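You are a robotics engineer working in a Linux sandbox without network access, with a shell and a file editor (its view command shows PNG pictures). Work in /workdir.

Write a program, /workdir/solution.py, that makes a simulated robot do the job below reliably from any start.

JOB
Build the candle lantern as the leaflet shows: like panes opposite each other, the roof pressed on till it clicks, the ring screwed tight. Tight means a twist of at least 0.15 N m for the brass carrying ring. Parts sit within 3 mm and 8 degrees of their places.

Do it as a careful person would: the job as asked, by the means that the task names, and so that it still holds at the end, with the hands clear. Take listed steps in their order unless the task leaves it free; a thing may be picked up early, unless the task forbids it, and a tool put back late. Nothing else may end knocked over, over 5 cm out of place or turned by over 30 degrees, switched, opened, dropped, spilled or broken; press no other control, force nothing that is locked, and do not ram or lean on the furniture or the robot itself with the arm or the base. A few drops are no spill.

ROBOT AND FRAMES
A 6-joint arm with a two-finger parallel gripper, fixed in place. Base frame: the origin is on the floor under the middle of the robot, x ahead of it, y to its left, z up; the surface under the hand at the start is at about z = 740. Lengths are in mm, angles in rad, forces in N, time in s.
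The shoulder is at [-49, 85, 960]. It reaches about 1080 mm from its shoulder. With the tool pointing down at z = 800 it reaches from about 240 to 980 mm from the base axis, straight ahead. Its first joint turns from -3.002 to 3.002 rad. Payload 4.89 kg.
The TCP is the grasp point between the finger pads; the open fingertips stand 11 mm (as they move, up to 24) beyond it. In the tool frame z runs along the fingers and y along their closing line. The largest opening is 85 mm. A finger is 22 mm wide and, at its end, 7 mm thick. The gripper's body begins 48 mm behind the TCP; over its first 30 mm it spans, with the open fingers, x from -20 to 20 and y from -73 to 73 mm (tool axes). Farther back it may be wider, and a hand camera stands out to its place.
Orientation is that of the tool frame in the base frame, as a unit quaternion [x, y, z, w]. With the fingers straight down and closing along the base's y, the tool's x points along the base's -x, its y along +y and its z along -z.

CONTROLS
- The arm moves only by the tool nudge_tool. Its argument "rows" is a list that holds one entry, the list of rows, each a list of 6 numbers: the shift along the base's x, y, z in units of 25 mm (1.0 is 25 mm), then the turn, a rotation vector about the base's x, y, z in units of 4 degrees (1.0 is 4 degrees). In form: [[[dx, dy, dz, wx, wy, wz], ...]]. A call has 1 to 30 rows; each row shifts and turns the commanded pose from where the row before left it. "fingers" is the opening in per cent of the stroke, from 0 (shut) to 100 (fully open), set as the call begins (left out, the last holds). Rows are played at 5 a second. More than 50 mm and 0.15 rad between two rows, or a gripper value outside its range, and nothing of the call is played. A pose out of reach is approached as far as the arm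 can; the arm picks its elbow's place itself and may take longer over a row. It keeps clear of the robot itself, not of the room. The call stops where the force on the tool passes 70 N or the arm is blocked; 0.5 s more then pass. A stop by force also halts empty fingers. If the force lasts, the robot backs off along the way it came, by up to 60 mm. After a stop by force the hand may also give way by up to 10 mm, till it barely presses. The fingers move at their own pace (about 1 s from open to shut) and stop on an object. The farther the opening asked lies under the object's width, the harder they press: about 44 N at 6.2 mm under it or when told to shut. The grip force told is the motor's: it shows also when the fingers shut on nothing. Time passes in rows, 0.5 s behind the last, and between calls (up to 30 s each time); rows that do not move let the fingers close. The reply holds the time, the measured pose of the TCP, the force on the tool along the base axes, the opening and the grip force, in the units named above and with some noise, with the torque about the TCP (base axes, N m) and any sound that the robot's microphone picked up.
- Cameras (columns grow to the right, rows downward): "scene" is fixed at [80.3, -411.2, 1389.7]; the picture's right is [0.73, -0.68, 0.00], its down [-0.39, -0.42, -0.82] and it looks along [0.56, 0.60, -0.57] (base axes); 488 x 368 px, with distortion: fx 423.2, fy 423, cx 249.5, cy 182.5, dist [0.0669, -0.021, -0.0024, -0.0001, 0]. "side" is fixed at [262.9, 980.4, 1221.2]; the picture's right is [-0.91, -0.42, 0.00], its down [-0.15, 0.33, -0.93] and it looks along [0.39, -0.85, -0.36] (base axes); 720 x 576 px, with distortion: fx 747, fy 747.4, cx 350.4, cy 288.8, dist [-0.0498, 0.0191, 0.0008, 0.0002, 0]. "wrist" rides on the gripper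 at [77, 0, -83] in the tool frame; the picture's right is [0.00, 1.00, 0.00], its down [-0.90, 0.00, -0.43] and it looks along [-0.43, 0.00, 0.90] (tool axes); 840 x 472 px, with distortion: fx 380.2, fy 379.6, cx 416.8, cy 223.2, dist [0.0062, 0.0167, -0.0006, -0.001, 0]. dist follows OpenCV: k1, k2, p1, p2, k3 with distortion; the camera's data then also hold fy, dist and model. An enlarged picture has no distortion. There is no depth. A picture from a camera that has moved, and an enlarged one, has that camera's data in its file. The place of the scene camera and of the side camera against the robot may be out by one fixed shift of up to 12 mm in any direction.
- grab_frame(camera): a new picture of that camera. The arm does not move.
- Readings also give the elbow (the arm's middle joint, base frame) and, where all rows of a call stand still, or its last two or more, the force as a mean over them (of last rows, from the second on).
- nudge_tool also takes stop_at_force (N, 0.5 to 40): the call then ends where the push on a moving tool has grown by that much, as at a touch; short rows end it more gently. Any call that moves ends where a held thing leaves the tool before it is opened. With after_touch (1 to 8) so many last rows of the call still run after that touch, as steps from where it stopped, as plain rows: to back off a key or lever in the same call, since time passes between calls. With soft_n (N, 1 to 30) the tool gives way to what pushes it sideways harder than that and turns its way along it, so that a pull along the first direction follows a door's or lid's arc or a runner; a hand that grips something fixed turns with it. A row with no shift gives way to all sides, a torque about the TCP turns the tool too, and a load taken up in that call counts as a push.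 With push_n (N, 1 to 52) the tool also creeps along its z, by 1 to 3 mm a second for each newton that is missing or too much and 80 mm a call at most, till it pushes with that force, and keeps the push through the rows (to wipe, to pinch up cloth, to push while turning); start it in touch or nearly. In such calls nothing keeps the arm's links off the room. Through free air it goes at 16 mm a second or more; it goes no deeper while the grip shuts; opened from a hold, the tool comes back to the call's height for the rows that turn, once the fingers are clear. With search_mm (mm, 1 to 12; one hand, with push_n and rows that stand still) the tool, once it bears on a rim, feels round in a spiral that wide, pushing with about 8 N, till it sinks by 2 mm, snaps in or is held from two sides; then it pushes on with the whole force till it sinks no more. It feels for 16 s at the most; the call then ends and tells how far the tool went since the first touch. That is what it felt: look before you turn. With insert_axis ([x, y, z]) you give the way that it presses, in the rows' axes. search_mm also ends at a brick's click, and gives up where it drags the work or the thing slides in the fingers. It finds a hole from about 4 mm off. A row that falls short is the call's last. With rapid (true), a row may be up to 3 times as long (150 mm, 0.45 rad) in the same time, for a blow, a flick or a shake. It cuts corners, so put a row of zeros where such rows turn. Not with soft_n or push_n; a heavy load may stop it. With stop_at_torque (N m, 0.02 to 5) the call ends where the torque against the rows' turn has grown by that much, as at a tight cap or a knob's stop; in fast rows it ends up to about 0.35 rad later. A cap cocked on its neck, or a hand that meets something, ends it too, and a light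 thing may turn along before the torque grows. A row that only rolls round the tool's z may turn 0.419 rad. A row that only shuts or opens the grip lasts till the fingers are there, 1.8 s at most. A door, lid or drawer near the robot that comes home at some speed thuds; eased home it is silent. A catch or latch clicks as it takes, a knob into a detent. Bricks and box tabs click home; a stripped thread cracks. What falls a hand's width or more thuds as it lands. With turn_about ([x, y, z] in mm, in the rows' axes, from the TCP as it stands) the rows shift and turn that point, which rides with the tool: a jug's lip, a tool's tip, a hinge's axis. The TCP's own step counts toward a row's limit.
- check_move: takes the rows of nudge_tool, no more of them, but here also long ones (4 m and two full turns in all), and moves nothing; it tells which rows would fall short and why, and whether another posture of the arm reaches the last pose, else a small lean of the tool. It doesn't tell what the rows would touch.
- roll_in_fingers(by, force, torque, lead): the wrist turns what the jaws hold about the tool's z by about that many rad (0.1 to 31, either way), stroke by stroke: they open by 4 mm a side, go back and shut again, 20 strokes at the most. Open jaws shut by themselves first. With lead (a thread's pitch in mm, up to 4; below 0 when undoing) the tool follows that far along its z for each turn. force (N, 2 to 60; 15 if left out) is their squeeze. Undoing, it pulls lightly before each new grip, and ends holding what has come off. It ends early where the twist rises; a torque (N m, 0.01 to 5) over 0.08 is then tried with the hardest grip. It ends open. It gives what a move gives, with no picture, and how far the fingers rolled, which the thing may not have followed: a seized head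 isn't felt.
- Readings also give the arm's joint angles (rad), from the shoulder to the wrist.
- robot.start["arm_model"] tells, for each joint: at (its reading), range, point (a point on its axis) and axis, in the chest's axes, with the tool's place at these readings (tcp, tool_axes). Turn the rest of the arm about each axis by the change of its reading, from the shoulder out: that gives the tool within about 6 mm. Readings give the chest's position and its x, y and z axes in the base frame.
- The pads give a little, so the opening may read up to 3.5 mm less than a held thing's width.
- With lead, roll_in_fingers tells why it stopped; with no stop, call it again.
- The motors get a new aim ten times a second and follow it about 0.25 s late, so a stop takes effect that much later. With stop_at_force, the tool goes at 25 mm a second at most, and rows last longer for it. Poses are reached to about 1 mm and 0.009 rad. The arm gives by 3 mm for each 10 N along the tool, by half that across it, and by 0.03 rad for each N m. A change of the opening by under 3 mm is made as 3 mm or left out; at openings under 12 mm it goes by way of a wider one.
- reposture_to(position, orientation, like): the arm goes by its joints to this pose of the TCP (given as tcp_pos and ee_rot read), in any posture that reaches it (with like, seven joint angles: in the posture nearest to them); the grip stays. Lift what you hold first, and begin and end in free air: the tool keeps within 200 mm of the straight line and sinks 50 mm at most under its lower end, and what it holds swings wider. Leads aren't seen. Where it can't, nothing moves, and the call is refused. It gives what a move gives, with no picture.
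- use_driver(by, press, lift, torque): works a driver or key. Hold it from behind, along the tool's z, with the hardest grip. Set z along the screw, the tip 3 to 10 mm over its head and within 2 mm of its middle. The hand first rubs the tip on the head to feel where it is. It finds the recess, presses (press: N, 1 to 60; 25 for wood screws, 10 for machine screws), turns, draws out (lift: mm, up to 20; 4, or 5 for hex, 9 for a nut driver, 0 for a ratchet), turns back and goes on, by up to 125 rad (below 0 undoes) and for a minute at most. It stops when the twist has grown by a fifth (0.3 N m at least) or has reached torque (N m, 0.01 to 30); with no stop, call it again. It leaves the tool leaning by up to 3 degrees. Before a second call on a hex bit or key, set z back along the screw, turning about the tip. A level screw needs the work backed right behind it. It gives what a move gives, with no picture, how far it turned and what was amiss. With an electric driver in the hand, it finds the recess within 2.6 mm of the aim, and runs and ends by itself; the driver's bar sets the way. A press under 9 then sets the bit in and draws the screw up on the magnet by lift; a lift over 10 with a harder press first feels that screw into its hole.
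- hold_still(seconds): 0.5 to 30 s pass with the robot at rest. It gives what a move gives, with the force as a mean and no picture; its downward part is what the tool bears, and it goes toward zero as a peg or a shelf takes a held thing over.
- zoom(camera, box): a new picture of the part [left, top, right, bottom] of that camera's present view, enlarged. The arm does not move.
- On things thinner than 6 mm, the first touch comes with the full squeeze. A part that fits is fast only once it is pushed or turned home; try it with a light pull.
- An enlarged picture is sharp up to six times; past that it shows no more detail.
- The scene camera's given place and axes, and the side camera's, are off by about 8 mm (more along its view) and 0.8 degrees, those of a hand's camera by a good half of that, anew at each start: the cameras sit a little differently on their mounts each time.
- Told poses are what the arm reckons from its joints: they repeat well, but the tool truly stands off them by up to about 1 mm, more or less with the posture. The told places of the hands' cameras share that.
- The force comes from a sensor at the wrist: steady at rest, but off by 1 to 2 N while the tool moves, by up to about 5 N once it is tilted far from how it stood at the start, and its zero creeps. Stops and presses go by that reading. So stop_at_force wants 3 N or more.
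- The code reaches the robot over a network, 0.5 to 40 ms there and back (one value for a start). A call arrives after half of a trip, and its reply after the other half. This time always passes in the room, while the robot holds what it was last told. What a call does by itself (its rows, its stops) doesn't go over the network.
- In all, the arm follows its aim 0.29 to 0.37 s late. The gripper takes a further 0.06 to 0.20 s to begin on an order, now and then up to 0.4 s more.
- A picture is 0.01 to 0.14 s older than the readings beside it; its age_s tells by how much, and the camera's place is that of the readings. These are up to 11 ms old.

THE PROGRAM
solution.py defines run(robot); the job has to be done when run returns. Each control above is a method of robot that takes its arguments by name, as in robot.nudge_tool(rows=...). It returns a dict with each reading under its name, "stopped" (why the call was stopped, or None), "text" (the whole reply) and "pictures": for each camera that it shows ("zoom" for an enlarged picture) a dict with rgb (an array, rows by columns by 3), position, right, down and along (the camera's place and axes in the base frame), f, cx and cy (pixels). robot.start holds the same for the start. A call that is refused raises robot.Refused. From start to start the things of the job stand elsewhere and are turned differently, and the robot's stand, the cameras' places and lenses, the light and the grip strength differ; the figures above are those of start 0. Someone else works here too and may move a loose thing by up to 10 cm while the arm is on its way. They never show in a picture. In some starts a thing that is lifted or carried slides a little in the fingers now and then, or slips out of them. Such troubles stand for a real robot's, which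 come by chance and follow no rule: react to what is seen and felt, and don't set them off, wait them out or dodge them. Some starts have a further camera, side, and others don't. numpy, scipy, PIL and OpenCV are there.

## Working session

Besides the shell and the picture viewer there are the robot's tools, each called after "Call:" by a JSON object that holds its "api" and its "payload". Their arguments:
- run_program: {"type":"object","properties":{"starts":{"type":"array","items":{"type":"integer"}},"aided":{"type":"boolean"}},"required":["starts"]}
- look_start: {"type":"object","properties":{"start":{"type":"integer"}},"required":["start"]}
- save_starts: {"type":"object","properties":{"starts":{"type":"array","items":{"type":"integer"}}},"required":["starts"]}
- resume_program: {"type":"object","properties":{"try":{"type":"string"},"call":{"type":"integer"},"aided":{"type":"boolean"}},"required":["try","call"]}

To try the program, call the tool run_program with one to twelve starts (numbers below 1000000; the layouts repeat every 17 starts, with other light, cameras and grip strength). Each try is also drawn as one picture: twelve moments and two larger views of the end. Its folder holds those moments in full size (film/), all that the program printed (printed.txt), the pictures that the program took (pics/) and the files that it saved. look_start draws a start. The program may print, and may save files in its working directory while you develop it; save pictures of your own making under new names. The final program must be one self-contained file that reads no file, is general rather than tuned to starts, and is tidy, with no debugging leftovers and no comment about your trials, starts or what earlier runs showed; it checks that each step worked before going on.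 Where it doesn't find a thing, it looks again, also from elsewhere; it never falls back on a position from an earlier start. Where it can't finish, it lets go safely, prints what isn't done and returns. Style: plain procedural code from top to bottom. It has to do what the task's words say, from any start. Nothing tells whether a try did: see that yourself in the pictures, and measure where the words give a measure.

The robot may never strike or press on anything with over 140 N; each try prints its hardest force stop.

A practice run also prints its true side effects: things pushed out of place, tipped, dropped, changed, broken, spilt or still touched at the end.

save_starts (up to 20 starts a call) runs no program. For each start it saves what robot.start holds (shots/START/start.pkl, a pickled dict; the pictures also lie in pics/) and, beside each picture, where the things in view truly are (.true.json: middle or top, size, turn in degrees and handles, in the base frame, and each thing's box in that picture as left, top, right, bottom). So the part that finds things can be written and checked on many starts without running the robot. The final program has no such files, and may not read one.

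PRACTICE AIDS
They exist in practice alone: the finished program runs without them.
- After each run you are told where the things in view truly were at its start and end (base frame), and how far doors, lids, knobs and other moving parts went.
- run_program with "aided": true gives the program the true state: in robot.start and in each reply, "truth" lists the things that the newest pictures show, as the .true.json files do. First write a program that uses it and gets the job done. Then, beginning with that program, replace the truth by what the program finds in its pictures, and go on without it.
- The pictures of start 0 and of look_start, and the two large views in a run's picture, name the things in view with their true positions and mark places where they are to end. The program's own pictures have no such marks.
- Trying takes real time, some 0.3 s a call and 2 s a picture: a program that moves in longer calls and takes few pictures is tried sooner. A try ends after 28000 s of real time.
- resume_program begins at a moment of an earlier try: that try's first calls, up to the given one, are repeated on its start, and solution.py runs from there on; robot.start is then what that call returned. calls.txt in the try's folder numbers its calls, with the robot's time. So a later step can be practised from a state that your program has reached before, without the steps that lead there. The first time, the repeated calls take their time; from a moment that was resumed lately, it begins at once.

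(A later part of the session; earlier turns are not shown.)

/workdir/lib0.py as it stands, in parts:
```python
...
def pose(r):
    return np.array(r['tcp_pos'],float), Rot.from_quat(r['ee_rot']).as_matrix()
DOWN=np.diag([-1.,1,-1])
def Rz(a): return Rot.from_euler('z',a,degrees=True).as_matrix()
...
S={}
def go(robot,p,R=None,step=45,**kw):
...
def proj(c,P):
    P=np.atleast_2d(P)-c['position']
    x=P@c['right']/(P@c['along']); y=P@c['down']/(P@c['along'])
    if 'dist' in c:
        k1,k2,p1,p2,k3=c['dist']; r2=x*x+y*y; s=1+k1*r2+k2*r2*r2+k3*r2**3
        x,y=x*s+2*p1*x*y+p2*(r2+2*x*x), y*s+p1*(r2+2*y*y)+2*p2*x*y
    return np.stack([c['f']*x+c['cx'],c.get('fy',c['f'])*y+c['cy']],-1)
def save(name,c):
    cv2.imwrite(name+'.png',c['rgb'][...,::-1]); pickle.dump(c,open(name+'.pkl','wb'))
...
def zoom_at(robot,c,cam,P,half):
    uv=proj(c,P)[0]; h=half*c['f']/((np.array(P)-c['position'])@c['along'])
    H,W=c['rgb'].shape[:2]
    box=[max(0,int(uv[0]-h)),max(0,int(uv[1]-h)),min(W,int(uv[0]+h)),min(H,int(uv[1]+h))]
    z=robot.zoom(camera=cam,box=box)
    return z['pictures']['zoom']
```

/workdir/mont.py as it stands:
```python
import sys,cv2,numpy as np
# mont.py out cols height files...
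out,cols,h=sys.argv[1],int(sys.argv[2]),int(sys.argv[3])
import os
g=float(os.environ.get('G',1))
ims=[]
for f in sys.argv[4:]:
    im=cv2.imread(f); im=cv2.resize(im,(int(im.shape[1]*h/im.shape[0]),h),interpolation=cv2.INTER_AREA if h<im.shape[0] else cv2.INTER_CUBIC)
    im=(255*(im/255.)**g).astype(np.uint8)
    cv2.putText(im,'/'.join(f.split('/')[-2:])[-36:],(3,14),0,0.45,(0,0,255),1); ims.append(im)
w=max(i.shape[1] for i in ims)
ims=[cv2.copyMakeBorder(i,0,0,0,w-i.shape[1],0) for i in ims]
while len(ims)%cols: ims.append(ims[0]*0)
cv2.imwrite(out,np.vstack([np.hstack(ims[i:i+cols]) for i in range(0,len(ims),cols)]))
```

Call:
{"api": "run_program", "payload": {"starts": [0], "aided": true}}

```text
start 0: the program ran to its end; ended at 117 s after 107 calls; force stops 0; side effects: none; picture: runs/003_start0/film.png
truly, at the start (base frame, mm): cast lantern frame middle [567.0, 228.0, 801.0], turned -142.0 degrees; brass candle cup middle [800.0, -142.0, 760.0], turned 91.0 degrees; beeswax candle middle [688.0, -37.0, 768.0], turned 25.0 degrees; amber glass pane middle [789.0, 403.0, 800.0], turned 37.0 degrees; green glass pane middle [740.0, 467.0, 800.0], turned 37.0 degrees; amber glass pane middle [765.0, 435.0, 800.0], turned 37.0 degrees; green glass pane middle [716.0, 499.0, 800.0], turned 37.0 degrees; chimney cowl middle [535.0, -133.0, 747.0], turned -63.0 degrees; copper lantern roof middle [783.0, 116.0, 780.0], turned 27.0 degrees; brass carrying ring middle [798.0, 300.0, 747.0], turned -21.0 degrees
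truly, at the end (base frame, mm): cast lantern frame middle [567.0, 228.0, 801.0], turned -142.0 degrees; brass candle cup middle [800.0, -142.0, 760.0], turned 91.0 degrees; beeswax candle middle [688.0, -37.0, 768.0], turned 25.0 degrees; amber glass pane middle [789.0, 403.0, 800.0], turned 37.0 degrees; green glass pane middle [740.0, 467.0, 800.0], turned 37.0 degrees; amber glass pane middle [765.0, 435.0, 800.0], turned 37.0 degrees; green glass pane middle [716.0, 499.0, 800.0], turned 37.0 degrees; chimney cowl middle [535.0, -133.0, 747.0], turned -63.0 degrees; copper lantern roof middle [783.0, 116.0, 780.0], turned 27.0 degrees; brass carrying ring middle [798.0, 300.0, 747.0], turned -21.0 degrees
y-.3 24.1 [500.1, 199.6, 1100.1] [0.0, 1.0, 0.0, 0.0] [0.2, -0.3, -0.6] [0.04, 0.03, -0.01] 85.2 0.1
y+25 24.9 [499.7, 224.5, 1100.0] [0.0, 1.0, -0.001, 0.0] [0.4, -0.5, -0.5] [0.08, 0.06, 0.0] 85.2 0.0
y-25 25.8 [500.6, 199.4, 1099.8] [0.0, 1.0, 0.001, 0.0] [1.0, -0.3, -0.1] [0.06, 0.16, 0.01] 85.2 0.1
y+25 26.6 [500.4, 224.8, 1100.0] [0.0, 1.0, -0.001, 0.0] [0.0, -0.8, -0.2] [0.11, -0.02, -0.02] 85.2 0.1
y-25 27.4 [499.9, 199.8, 1099.9] [0.0, 1.0, 0.001, 0.0] [0.6, -0.4, 0.2] [0.06, 0.1, 0.0] 85.2 0.1
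y+25 28.3 [500.0, 224.8, 1099.9] [0.0, 1.0, -0.001, 0.0] [0.5, -1.0, -0.1] [0.14, 0.07, -0.02] 85.2 0.1
y-25 29.1 [500.3, 199.9, 1099.6] [0.0, 1.0, 0.001, 0.0] [0.3, -0.9, -0.5] [0.13, 0.05, 0.0] 85.2 0.2
z+25 30.0 [499.9, 199.6, 1125.2] [0.0, 1.0, 0.0, 0.0] [-0.3, -0.2, -0.6] [0.03, -0.01, 0.0] 85.2 0.1
z-25 30.8 [500.3, 199.6, 1100.1] [0.0, 1.0, 0.0, 0.0] [0.3, -0.4, 0.1] [0.06, 0.05, 0.02] 85.2 0.2
z+25 31.6 [499.8, 199.4, 1124.8] [0.0, 1.0, 0.0, 0.0] [0.3, -0.4, -0.8] [0.06, 0.06, -0.02] 85.2 0.0
z-25 32.5 [500.0, 199.3, 1099.9] [0.0, 1.0, 0.0, 0.0] [0.4, 0.1, -0.1] [-0.02, 0.06, 0.0] 85.2 0.1
look 37.8 [569.0, 228.3, 986.4] [0.946, 0.326, -0.001, -0.001] [-0.3, -0.6, -0.5] [0.06, -0.03, 0.01] 85.2 0.1
look 40.9 [566.3, 230.5, 986.8] [0.439, 0.898, -0.001, 0.0] [0.4, 0.1, -0.1] [0.0, 0.06, 0.0] 85.2 0.1
look 44.0 [566.5, 226.2, 985.3] [-0.326, 0.945, 0.001, 0.0] [0.0, -0.6, -0.5] [0.08, 0.0, 0.01] 85.2 0.1
look 47.1 [567.2, 226.6, 985.0] [0.898, -0.439, -0.002, 0.001] [0.3, -0.8, 0.0] [0.12, 0.06, 0.01] 85.2 0.1
look 50.2 [615.0, 325.8, 917.0] [-0.326, 0.945, -0.001, -0.003] [0.0, -0.6, 0.0] [0.08, 0.01, 0.0] 85.2 0.0
look 51.5 [674.3, 251.5, 917.1] [-0.326, 0.945, -0.002, 0.0] [-0.1, 0.2, -0.6] [-0.05, 0.01, -0.01] 85.2 0.0
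look 53.0 [540.0, 267.6, 916.5] [-0.326, 0.945, 0.002, 0.002] [0.4, 0.1, -0.5] [0.01, 0.07, -0.01] 85.2 0.0
f100 109.0 [400.4, 300.3, 999.4] [0.001, 1.0, -0.002, 0.002] [0.3, -0.3, -0.6] [0.06, 0.04, 0.0] 85.2 0.0
f70 110.7 [400.4, 300.3, 999.4] [0.001, 1.0, -0.002, 0.002] [0.3, -0.5, -0.6] [0.08, 0.04, 0.0] 59.2 0.0
f50 112.3 [400.4, 300.3, 999.4] [0.001, 1.0, -0.002, 0.002] [-0.2, -0.1, -0.9] [0.03, -0.02, 0.0] 42.5 0.0
f30 114.0 [400.4, 300.3, 999.4] [0.001, 1.0, -0.002, 0.002] [0.5, -0.3, -0.6] [0.06, 0.08, 0.0] 25.2 0.1
f15 115.7 [400.4, 300.3, 999.4] [0.001, 1.0, -0.002, 0.002] [0.2, -0.2, -1.2] [0.03, 0.03, -0.01] 12.5 0.1
f0 117.2 [400.4, 300.3, 999.4] [0.001, 1.0, -0.002, 0.002] [0.1, -0.1, -0.7] [0.03, 0.01, 0.0] 0.0 32.3
```

```bash
cd /workdir/runs/003_start0; head -26 printed.txt; G=0.55 python3 ../../mont.py ../../v/a.png 3 620 framez0.png framez1.png framez2.png post?.png; python3 ../../mont.py ../../v/b.png 3 340 fing*.png frame0.png pane0.png roof0.png;  python3 ../../mont.py ../../v/c.png 4 460 {cup,candle,cowl,roof,ring,pane}z?.png
```

```text
go 2.6 [500.3, 198.9, 1100.0] [0.0, 1.0, 0.001, -0.001] [-0.8, -0.1, 0.1] [0.0, -0.09, 0.01] 85.2 0.1
zero 3.7 [500.0, 199.3, 1100.1] [0.0, 1.0, 0.0, 0.0] [-0.2, -0.2, -0.2] [0.01, 0.0, 0.0] 85.2 0.2
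zero 4.7 [500.0, 199.3, 1100.1] [0.0, 1.0, 0.0, 0.0] [-0.5, -0.1, 0.2] [0.0, -0.05, 0.0] 85.2 0.1
zero 5.7 [500.0, 199.3, 1100.1] [0.0, 1.0, 0.0, 0.0] [-0.3, -0.3, 0.3] [0.02, -0.02, 0.0] 85.2 0.1
hold 7.2 [500.0, 199.3, 1100.1] [0.0, 1.0, 0.0, 0.0] [-0.7, -0.2, -0.1] [0.01, -0.07, 0.01] 85.2 0.1
x.3 8.1 [500.0, 199.3, 1100.1] [0.0, 1.0, 0.0, 0.0] [-0.3, -0.1, -0.2] [-0.01, -0.03, 0.0] 85.2 0.1
x.3 8.9 [500.8, 200.4, 1100.1] [0.0, 1.0, 0.0, 0.0] [-0.2, -0.4, -0.3] [0.06, -0.03, 0.0] 85.2 0.0
x.3 9.8 [501.5, 199.5, 1100.2] [0.0, 1.0, 0.0, 0.0] [-0.4, -0.5, -0.3] [0.07, -0.05, -0.01] 85.2 0.1
x.3 10.6 [501.5, 199.5, 1100.2] [0.0, 1.0, 0.0, 0.0] [-0.4, -0.2, -0.7] [0.02, -0.05, -0.01] 85.2 0.1
x.3 11.5 [501.5, 199.5, 1100.2] [0.0, 1.0, 0.0, 0.0] [-0.7, -0.9, -0.2] [0.13, -0.09, -0.01] 85.2 0.1
x-.3 12.3 [501.5, 199.5, 1100.2] [0.0, 1.0, 0.0, 0.0] [-0.2, -0.6, -0.2] [0.08, -0.03, -0.01] 85.2 0.1
x-.3 13.1 [501.5, 199.5, 1100.2] [0.0, 1.0, 0.0, 0.0] [0.0, -0.7, -0.6] [0.09, 0.0, 0.0] 85.2 0.1
x-.3 14.0 [501.5, 199.5, 1100.2] [0.0, 1.0, 0.0, 0.0] [-0.4, -0.2, -0.3] [0.03, -0.06, -0.01] 85.2 0.1
x-.3 14.8 [500.8, 200.2, 1099.9] [0.0, 1.0, 0.0, 0.0] [-0.2, -1.2, -0.1] [0.17, -0.02, -0.02] 85.2 0.1
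x-.3 15.7 [500.1, 199.4, 1100.2] [0.0, 1.0, 0.0, 0.0] [0.0, 0.1, -0.4] [-0.02, 0.0, -0.01] 85.2 0.1
y.3 16.5 [500.1, 199.4, 1100.2] [0.0, 1.0, 0.0, 0.0] [0.4, -0.5, -0.2] [0.06, 0.05, -0.01] 85.2 0.0
y.3 17.4 [500.9, 200.2, 1100.0] [0.0, 1.0, 0.0, 0.0] [0.3, -0.6, -0.6] [0.07, 0.06, 0.0] 85.2 0.2
y.3 18.2 [500.0, 200.8, 1100.1] [0.0, 1.0, 0.0, 0.0] [-0.1, -0.7, -0.5] [0.09, -0.01, 0.01] 85.2 0.1
y.3 19.0 [500.1, 200.8, 1100.1] [0.0, 1.0, 0.0, 0.0] [0.0, -0.6, -0.7] [0.08, 0.0, 0.0] 85.2 0.1
y.3 19.9 [500.1, 200.8, 1100.1] [0.0, 1.0, 0.0, 0.0] [0.5, -0.8, -0.6] [0.1, 0.07, 0.0] 85.2 0.1
y-.3 20.7 [500.1, 200.8, 1100.1] [0.0, 1.0, 0.0, 0.0] [0.2, -0.9, -0.7] [0.12, 0.04, 0.0] 85.2 0.1
y-.3 21.6 [500.1, 200.8, 1100.1] [0.0, 1.0, 0.0, 0.0] [0.4, -0.8, -1.0] [0.1, 0.06, 0.0] 85.2 0.2
y-.3 22.4 [500.1, 200.8, 1100.1] [0.0, 1.0, 0.0, 0.0] [-0.2, -0.7, -0.9] [0.09, -0.02, 0.0] 85.2 0.0
y-.3 23.2 [500.9, 199.9, 1099.9] [0.0, 1.0, 0.0, 0.0] [-0.1, -0.8, -1.0] [0.11, -0.01, 0.0] 85.2 0.1
y-.3 24.1 [500.1, 199.6, 1100.1] [0.0, 1.0, 0.0, 0.0] [0.2, -0.3, -0.6] [0.04, 0.03, -0.01] 85.2 0.1
y+25 24.9 [499.7, 224.5, 1100.0] [0.0, 1.0, -0.001, 0.0] [0.4, -0.5, -0.5] [0.08, 0.06, 0.0] 85.2 0.0
```

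View /workdir/v/a.png

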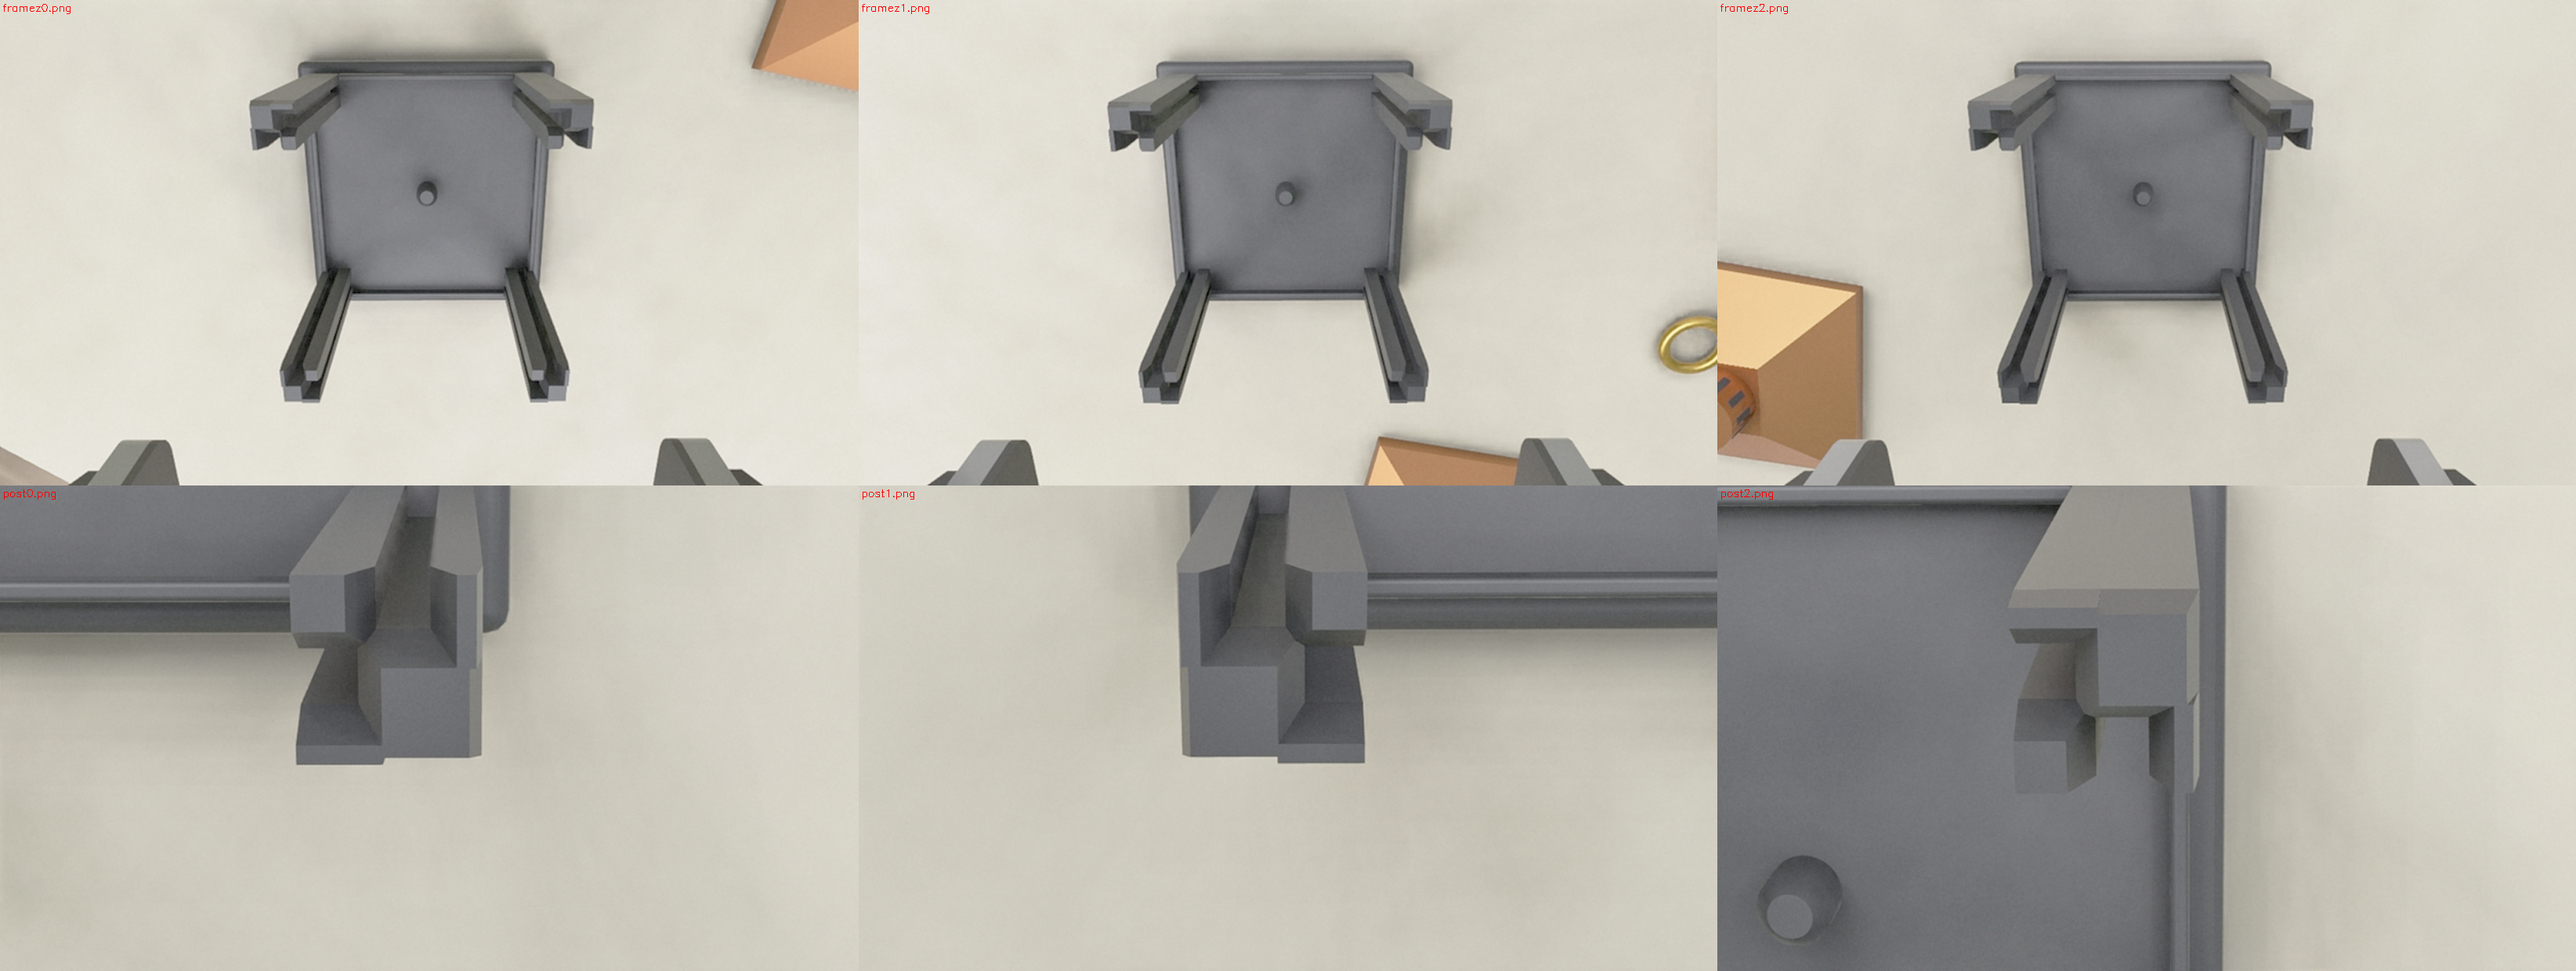

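View /workdir/v/b.png

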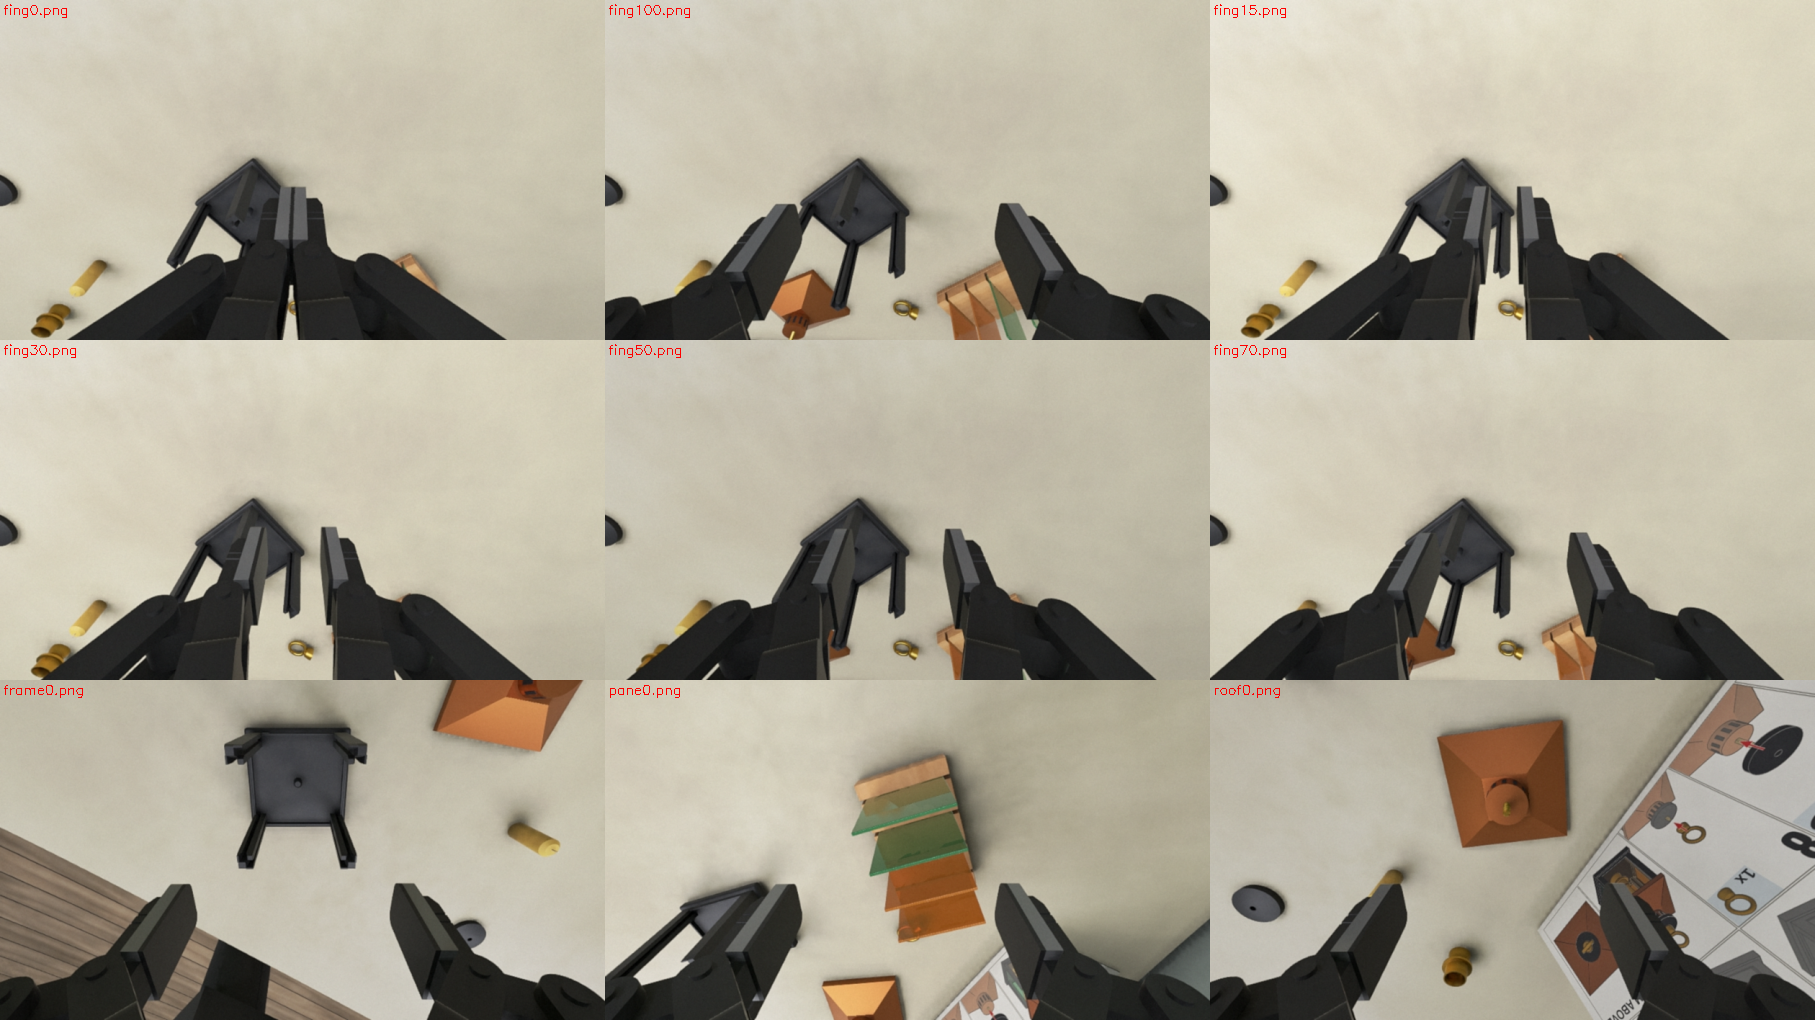

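View /workdir/v/c.png

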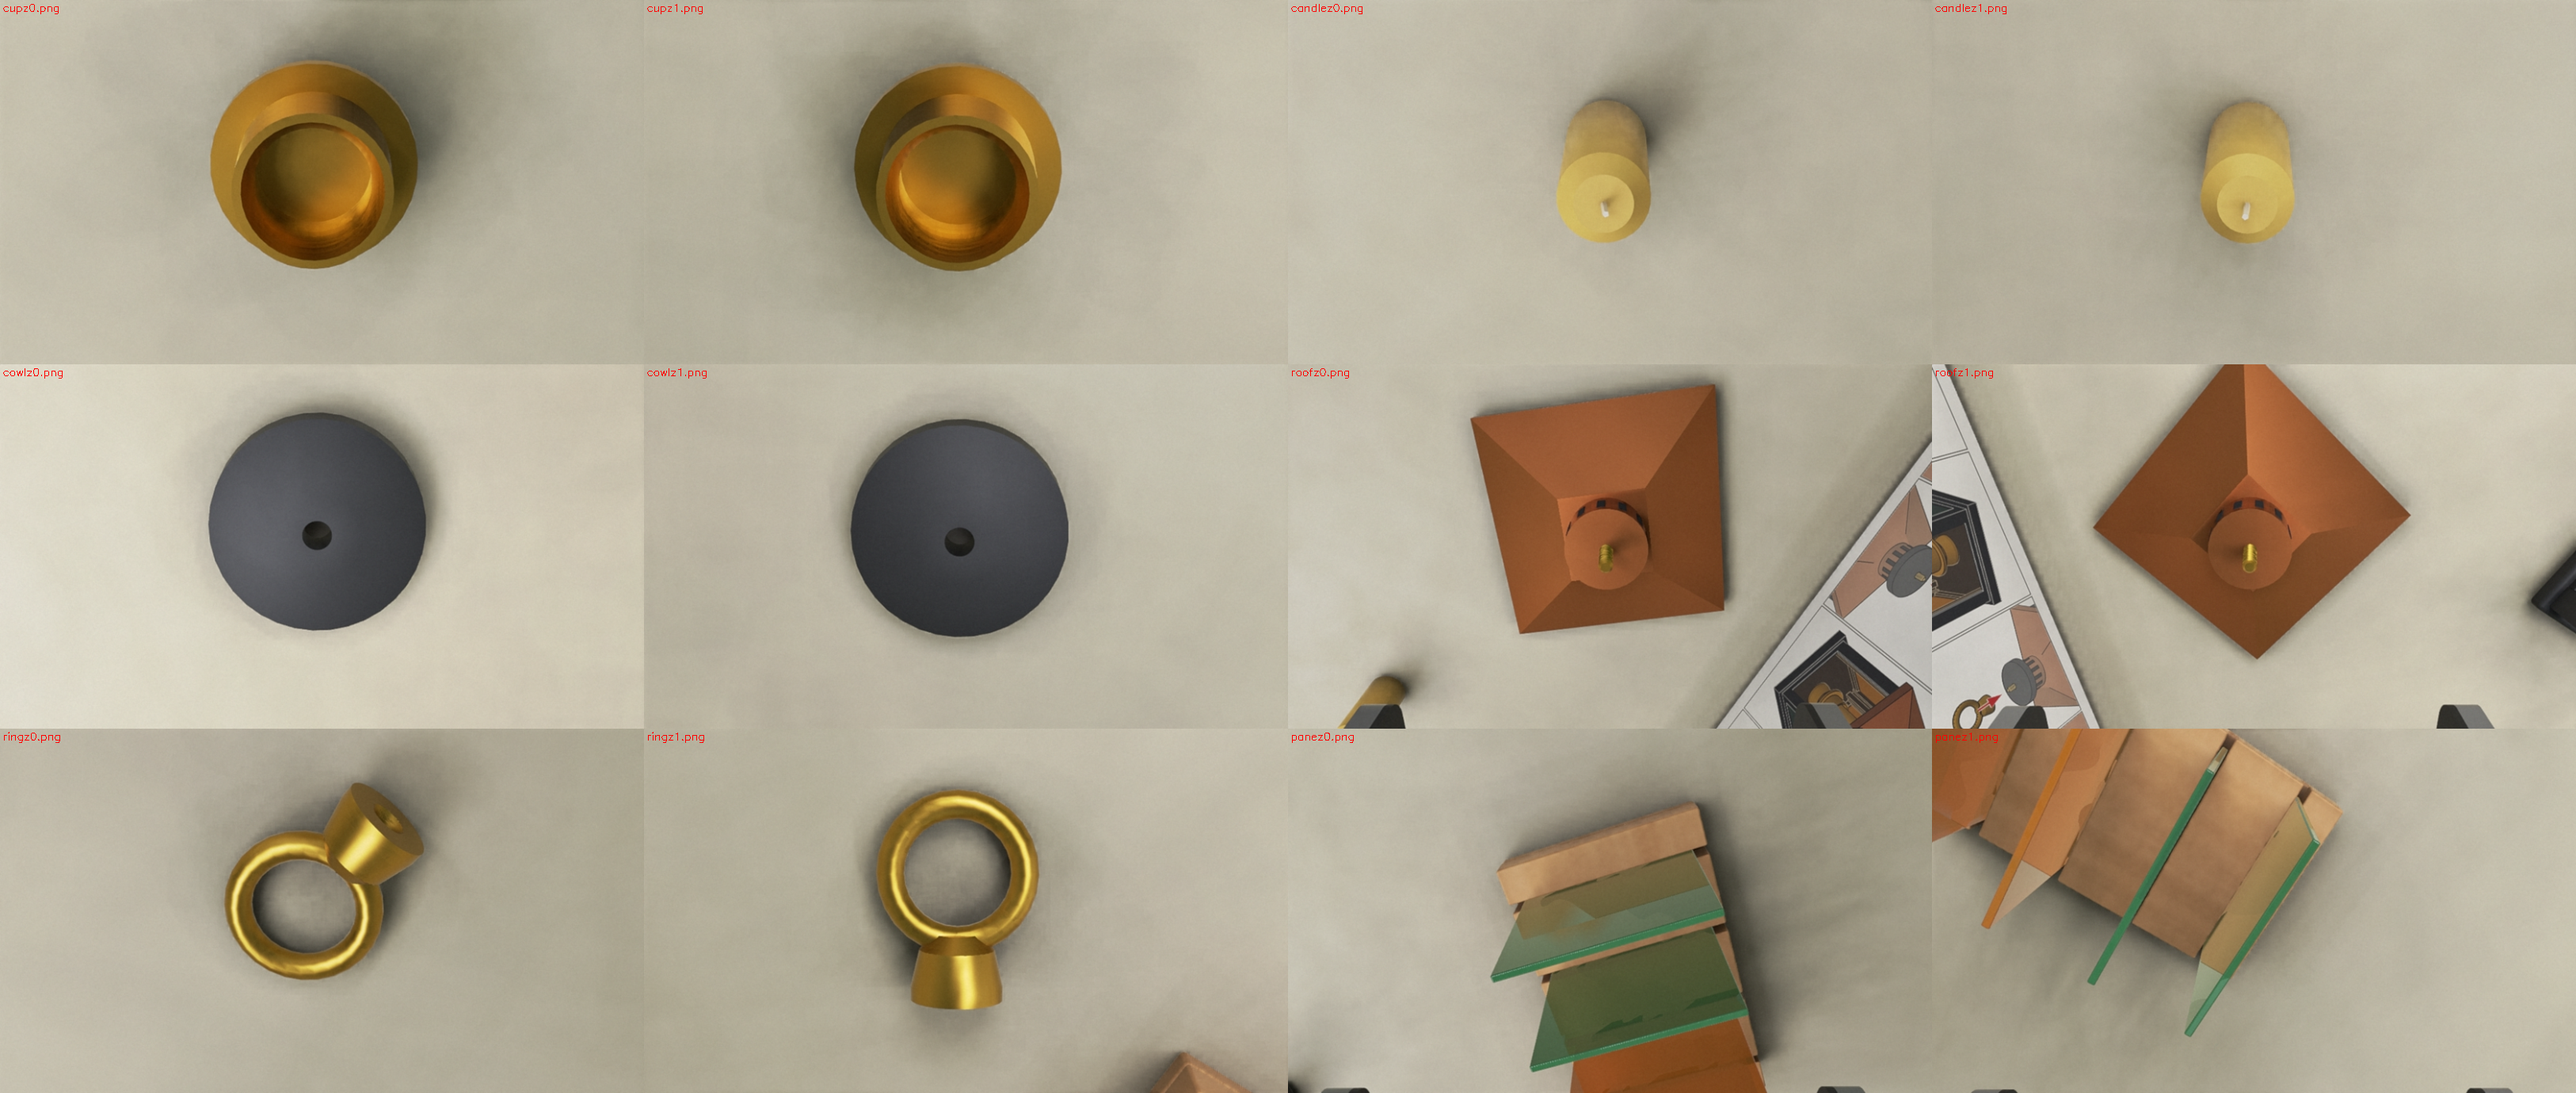

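```bash
cd /workdir
cat >> lib0.py <<'E'
def tip(w): return 11+np.sqrt(57.5**2-(37-(85-w)/2)**2)-44
def pr(s,r):
    extra=[l for l in r['text'].split('\n') if l.split(':')[0] not in ('time','tcp_pos','ee_rot','ft_force','moment','opening','grip_force','joint angles','elbow','chest position','chest axes',"joints allow a turn about the tool's z of")]
    print(s,r['time'],r['tcp_pos'],r['ee_rot'],'F',r['ft_force'],'M',r['moment'],'op',r['opening'],r['grip_force'],r['stopped'],extra)
def nud(robot,rows,**kw):
    S['r']=robot.nudge_tool(rows=[[list(map(float,x)) for x in rows]],**kw); return S['r']
def fine(robot,p,R):
    go(robot,p,R); nud(robot,[[0]*6])
    for i in range(4):
        if np.linalg.norm(pose(S['r'])[0]-p)<0.45: break
        go(robot,p,R)
    return S['r']
def grip(robot,w): return nud(robot,[[0]*6]*2,fingers=float(np.clip(w/0.85,0,100)))
def down(robot,d,step,force,**kw):
    n=int(np.ceil(d/step))
    while n>0:
        k=min(n,30); n-=k
        r=nud(robot,[[0,0,-step/25,0,0,0]]*k,stop_at_force=force,**kw)
        if r['stopped']: break
    return r
def up(robot,z,step=25):
    p,R=pose(S['r']); return go(robot,[p[0],p[1],z],R,step=step)
def wrap(a,m): return (a+m/2)%m-m/2
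def shot(robot,name,P,half,cams=('side',)):
    for cam in cams:
        if cam=='wrist': save(name+'_w',robot.zoom(camera='wrist',box=[210,130,630,366])['pictures']['zoom'])
        else: save(name+'_'+cam,zoom_at(robot,robot.start['pictures'][cam],cam,P,half))
def truth(robot,name):
    return [t for t in robot.grab_frame(camera='side')['truth'] if name in t['name']]
E
cat lib0.py > solution.py; cat >> solution.py <<'E'
def run(robot):
    S['r']=robot.start
    T={t['name'].split()[-1]:t for t in robot.start['truth']}
    F=np.array(T['frame']['centre']); fy=wrap(T['frame']['yaw'],90)
    H=1040
    def pick(t,w,ztip,yaw,open_=None):
        c=t['centre']; R=Rz(yaw)@DOWN
        go(robot,[c[0],c[1],H],R,fingers=(open_ or w+20)/0.85)
        fine(robot,np.array([c[0],c[1],ztip+tip(w)+35]),R)
        pr('at',fine(robot,np.array([c[0],c[1],ztip+tip(w)]),R))
        pr('grip',grip(robot,0))
        pr('up',up(robot,ztip+tip(w)+30,step=8))
        pr('up',up(robot,H))
    def place(name,xy,yaw,z0,d,w,force=8):
        R=Rz(yaw)@DOWN
        go(robot,[xy[0],xy[1],H],R)
        shot(robot,name+'_held',[xy[0],xy[1],H-40],70,('side','wrist'))
        pr('over',fine(robot,np.array([xy[0],xy[1],z0]),R))
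        for k in range(int(d/15)):
            r=down(robot,15,1.5,force); pr('down',r)
            if r['stopped']: break
        pr('hold',robot.hold_still(seconds=0.5))
        if name in('roof','cup','candle'):
            for f in (10,20,30,45)[:4 if name=='roof' else 2]:
                pr(f'push{f}',nud(robot,[[0]*6]*6,push_n=f))
        print(truth(robot,name[:4]))
        shot(robot,name+'_in',np.array(S['r']['tcp_pos'])-[0,0,10],100)
        pr('open',grip(robot,w+14))
        pr('up',up(robot,H))
        print(truth(robot,name[:4]))
    pick(T['cup'],31,767,0); place('cup',F,fy,767+tip(31)+35,45,31)
    pick(T['candle'],22,772,0); place('candle',F,fy,772+tip(22)+62,45,22)
    panes=sorted([t for t in robot.start['truth'] if 'pane' in t['name']],key=lambda t:t['centre'][1])
    for k,(t,a) in enumerate(zip(panes,[0,180,90,270])):
        pick(t,3,832,t['yaw'],20)
        place(f'pane{k}',F+Rz(fy+a)@[0,46.5,0],wrap(fy+a,180),862+84+24+6,135,3)
    pick(T['roof'],36,780,T['roof']['yaw']); place('roof',F,fy,862+40+tip(36)+8,45,36)
    pick(T['cowl'],54,741.5,0); place('cowl',F,fy,862+80+tip(54)+5,45,54)
    shot(robot,'end',F+[0,0,110],50,('side','scene'))
E
```

```text
(no output)
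```

```bash
cd /workdir; cat > t1.py <<'E'
from lib0 import *
# rectify post views onto plane z=862 in frame coords
out=[]
for k,(sx,sy) in enumerate([(1,1),(1,-1),(-1,1)]):
    c=pickle.load(open(f'runs/003_start0/post{k}.pkl','rb'))
    u=np.arange(34,58,0.04); X,Y=np.meshgrid(u*sx,u*sy)
    P=np.stack([X,Y,0*X],-1).reshape(-1,3)@Rz(38).T+[567,228,862]
    uv=proj(c,P).reshape(len(u),len(u),2).astype(np.float32)
    im=cv2.remap(c['rgb'][...,::-1],uv[...,0],uv[...,1],cv2.INTER_LINEAR)
    im=(255*(im/255.)**0.5).astype(np.uint8)
    for g in range(34,58,2):
        i=int((g-34)/0.04); cv2.line(im,(i,0),(i,8),(0,0,255)); cv2.line(im,(0,i),(8,i),(0,0,255)); cv2.putText(im,str(g),(i,20),0,0.4,(0,0,255)); cv2.putText(im,str(g),(10,i+4),0,0.4,(0,0,255))
    out.append(im)
cv2.imwrite('v/a.png',np.hstack(out))
E
python3 t1.py
```

```text
(no output)
```

View /workdir/v/a.png

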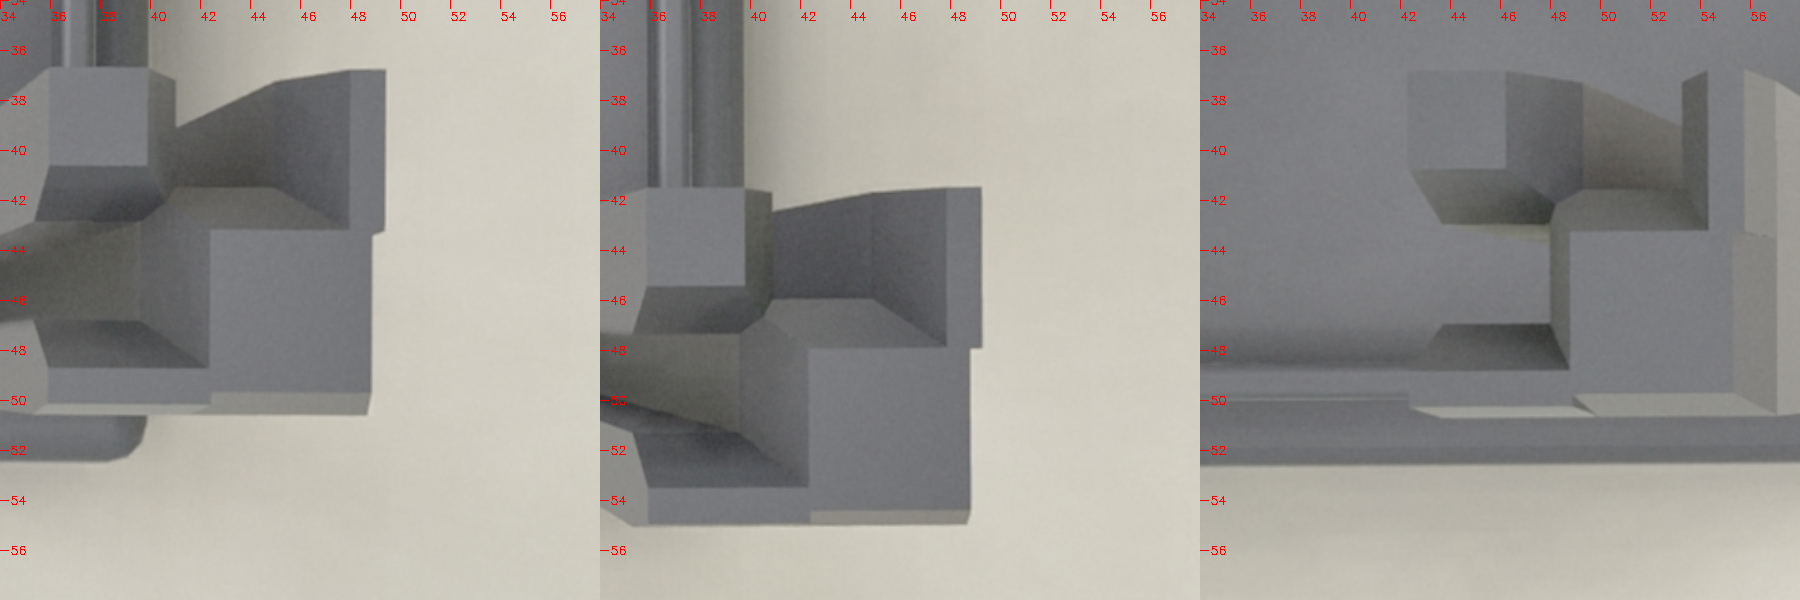

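```bash
cd /workdir; sed -i 's/46.5/47/' solution.py
```

```text
(no output)
```

Call:
{"api": "run_program", "payload": {"starts": [0], "aided": true}}

```text
start 0: the program ran to its end; ended at 352 s after 264 calls; force stops 0; side effects: none; picture: runs/004_start0/film.png
truly, at the start (base frame, mm): cast lantern frame middle [567.0, 228.0, 801.0], turned -142.0 degrees; brass candle cup middle [800.0, -142.0, 760.0], turned 91.0 degrees; beeswax candle middle [688.0, -37.0, 768.0], turned 25.0 degrees; amber glass pane middle [789.0, 403.0, 800.0], turned 37.0 degrees; green glass pane middle [740.0, 467.0, 800.0], turned 37.0 degrees; amber glass pane middle [765.0, 435.0, 800.0], turned 37.0 degrees; green glass pane middle [716.0, 499.0, 800.0], turned 37.0 degrees; chimney cowl middle [535.0, -133.0, 747.0], turned -63.0 degrees; copper lantern roof middle [783.0, 116.0, 780.0], turned 27.0 degrees; brass carrying ring middle [798.0, 300.0, 747.0], turned -21.0 degrees
truly, at the end (base frame, mm): cast lantern frame middle [567.0, 228.0, 801.0], turned -142.0 degrees; amber glass pane middle [539.0, 265.0, 806.0], turned 38.0 degrees; green glass pane middle [530.0, 199.0, 806.0], turned -52.0 degrees; amber glass pane middle [597.0, 191.0, 806.0], turned 38.0 degrees; green glass pane middle [604.0, 257.0, 806.0], turned -52.0 degrees; chimney cowl middle [566.0, 228.0, 919.0], turned -25.0 degrees; copper lantern roof middle [567.0, 228.0, 894.0], turned 38.0 degrees; brass carrying ring middle [798.0, 300.0, 747.0], turned -21.0 degrees; slotted pane rack middle [752.0, 451.0, 752.0], turned 37.0 degrees
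ot_top_z': [854.0, 934.0]}]
open 312.6 [568.0, 228.5, 912.9] [-0.328, 0.945, -0.001, 0.005] F [0.1, -0.8, 0.6] M [0.12, 0.02, 0.02] op 50.0 0.0 None ['mean force: [0.06, -0.9, 0.34]']
up 314.5 [567.1, 227.3, 1022.2] [-0.328, 0.945, -0.003, 0.002] F [-0.1, -1.3, -0.6] M [0.2, 0.02, -0.01] op 50.0 0.0 None []
[{'name': 'copper lantern roof', 'centre': [567.0, 228.0, 894.0], 'size': [120.0, 120.0, 80.0], 'yaw': 38.0, 'tilt': 0, 'foot_top_z': [854.0, 934.0]}]
at 326.4 [535.5, -132.3, 761.7] [0.0, 1.0, -0.002, -0.004] F [-0.4, -0.9, 0.1] M [0.13, -0.04, 0.03] op 74.0 0.0 None []
grip 328.7 [535.4, -132.3, 761.9] [0.0, 1.0, -0.001, -0.004] F [0.2, -1.0, -0.4] M [0.15, 0.03, 0.03] op 54.0 43.4 None ['mean force: [-0.01, -0.92, -0.04]']
up 330.1 [535.1, -132.0, 791.6] [0.0, 1.0, -0.002, -0.004] F [0.3, -0.1, -1.0] M [-0.01, 0.08, 0.0] op 54.0 43.6 None []
up 332.8 [535.1, -132.3, 1039.9] [0.0, 1.0, -0.001, -0.005] F [-0.1, -0.3, -0.9] M [0.02, 0.0, -0.01] op 54.0 43.3 None []
over 340.8 [566.0, 227.5, 966.4] [-0.326, 0.945, 0.002, -0.001] F [0.1, -0.9, -0.4] M [0.12, 0.03, 0.01] op 54.0 43.9 None []
down 343.4 [566.3, 227.9, 951.2] [-0.326, 0.945, 0.002, -0.001] F [-0.3, -0.6, 0.3] M [0.06, -0.01, 0.02] op 54.0 44.0 None []
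down 346.0 [566.5, 227.6, 936.5] [-0.326, 0.945, 0.002, -0.001] F [0.2, -0.2, 0.2] M [0.03, 0.06, 0.02] op 54.0 42.6 None []
down 347.8 [566.6, 227.9, 933.8] [-0.325, 0.946, 0.0, -0.001] F [0.2, -0.8, 0.6] M [0.14, 0.04, 0.04] op 54.0 43.1 stopped in row 6: the force on the tool changed by as much as was asked; the commanded pose now lies on the row's line, as far along as the tool got ["stopped in row 6: the force on the tool changed by as much as was asked; the commanded pose now lies on the row's line, as far along as the tool got"]
hold 348.8 [566.6, 227.9, 933.8] [-0.325, 0.946, 0.0, -0.001] F [0.1, -1.3, -0.3] M [0.16, 0.05, 0.04] op 54.0 43.6 None ['mean force: [0.07, -0.93, 0.1]']
[{'name': 'chimney cowl', 'centre': [566.0, 228.0, 919.0], 'size': [54.0, 54.0, 13.0], 'yaw': -25.0, 'tilt': 0, 'foot_top_z': [912.0, 925.0]}]
open 350.3 [566.6, 227.9, 933.8] [-0.325, 0.946, 0.0, -0.001] F [-0.1, -1.0, 0.2] M [0.13, 0.01, 0.04] op 68.8 0.0 None ['mean force: [0.04, -1.01, 0.13]']
up 351.9 [566.1, 227.8, 1039.9] [-0.325, 0.946, 0.0, -0.001] F [-0.4, -1.6, -0.2] M [0.21, -0.05, 0.01] op 68.8 0.0 None []
[{'name': 'chimney cowl', 'centre': [566.0, 228.0, 919.0], 'size': [54.0, 54.0, 13.0], 'yaw': -25.0, 'tilt': 0, 'foot_top_z': [912.0, 925.0]}]
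```

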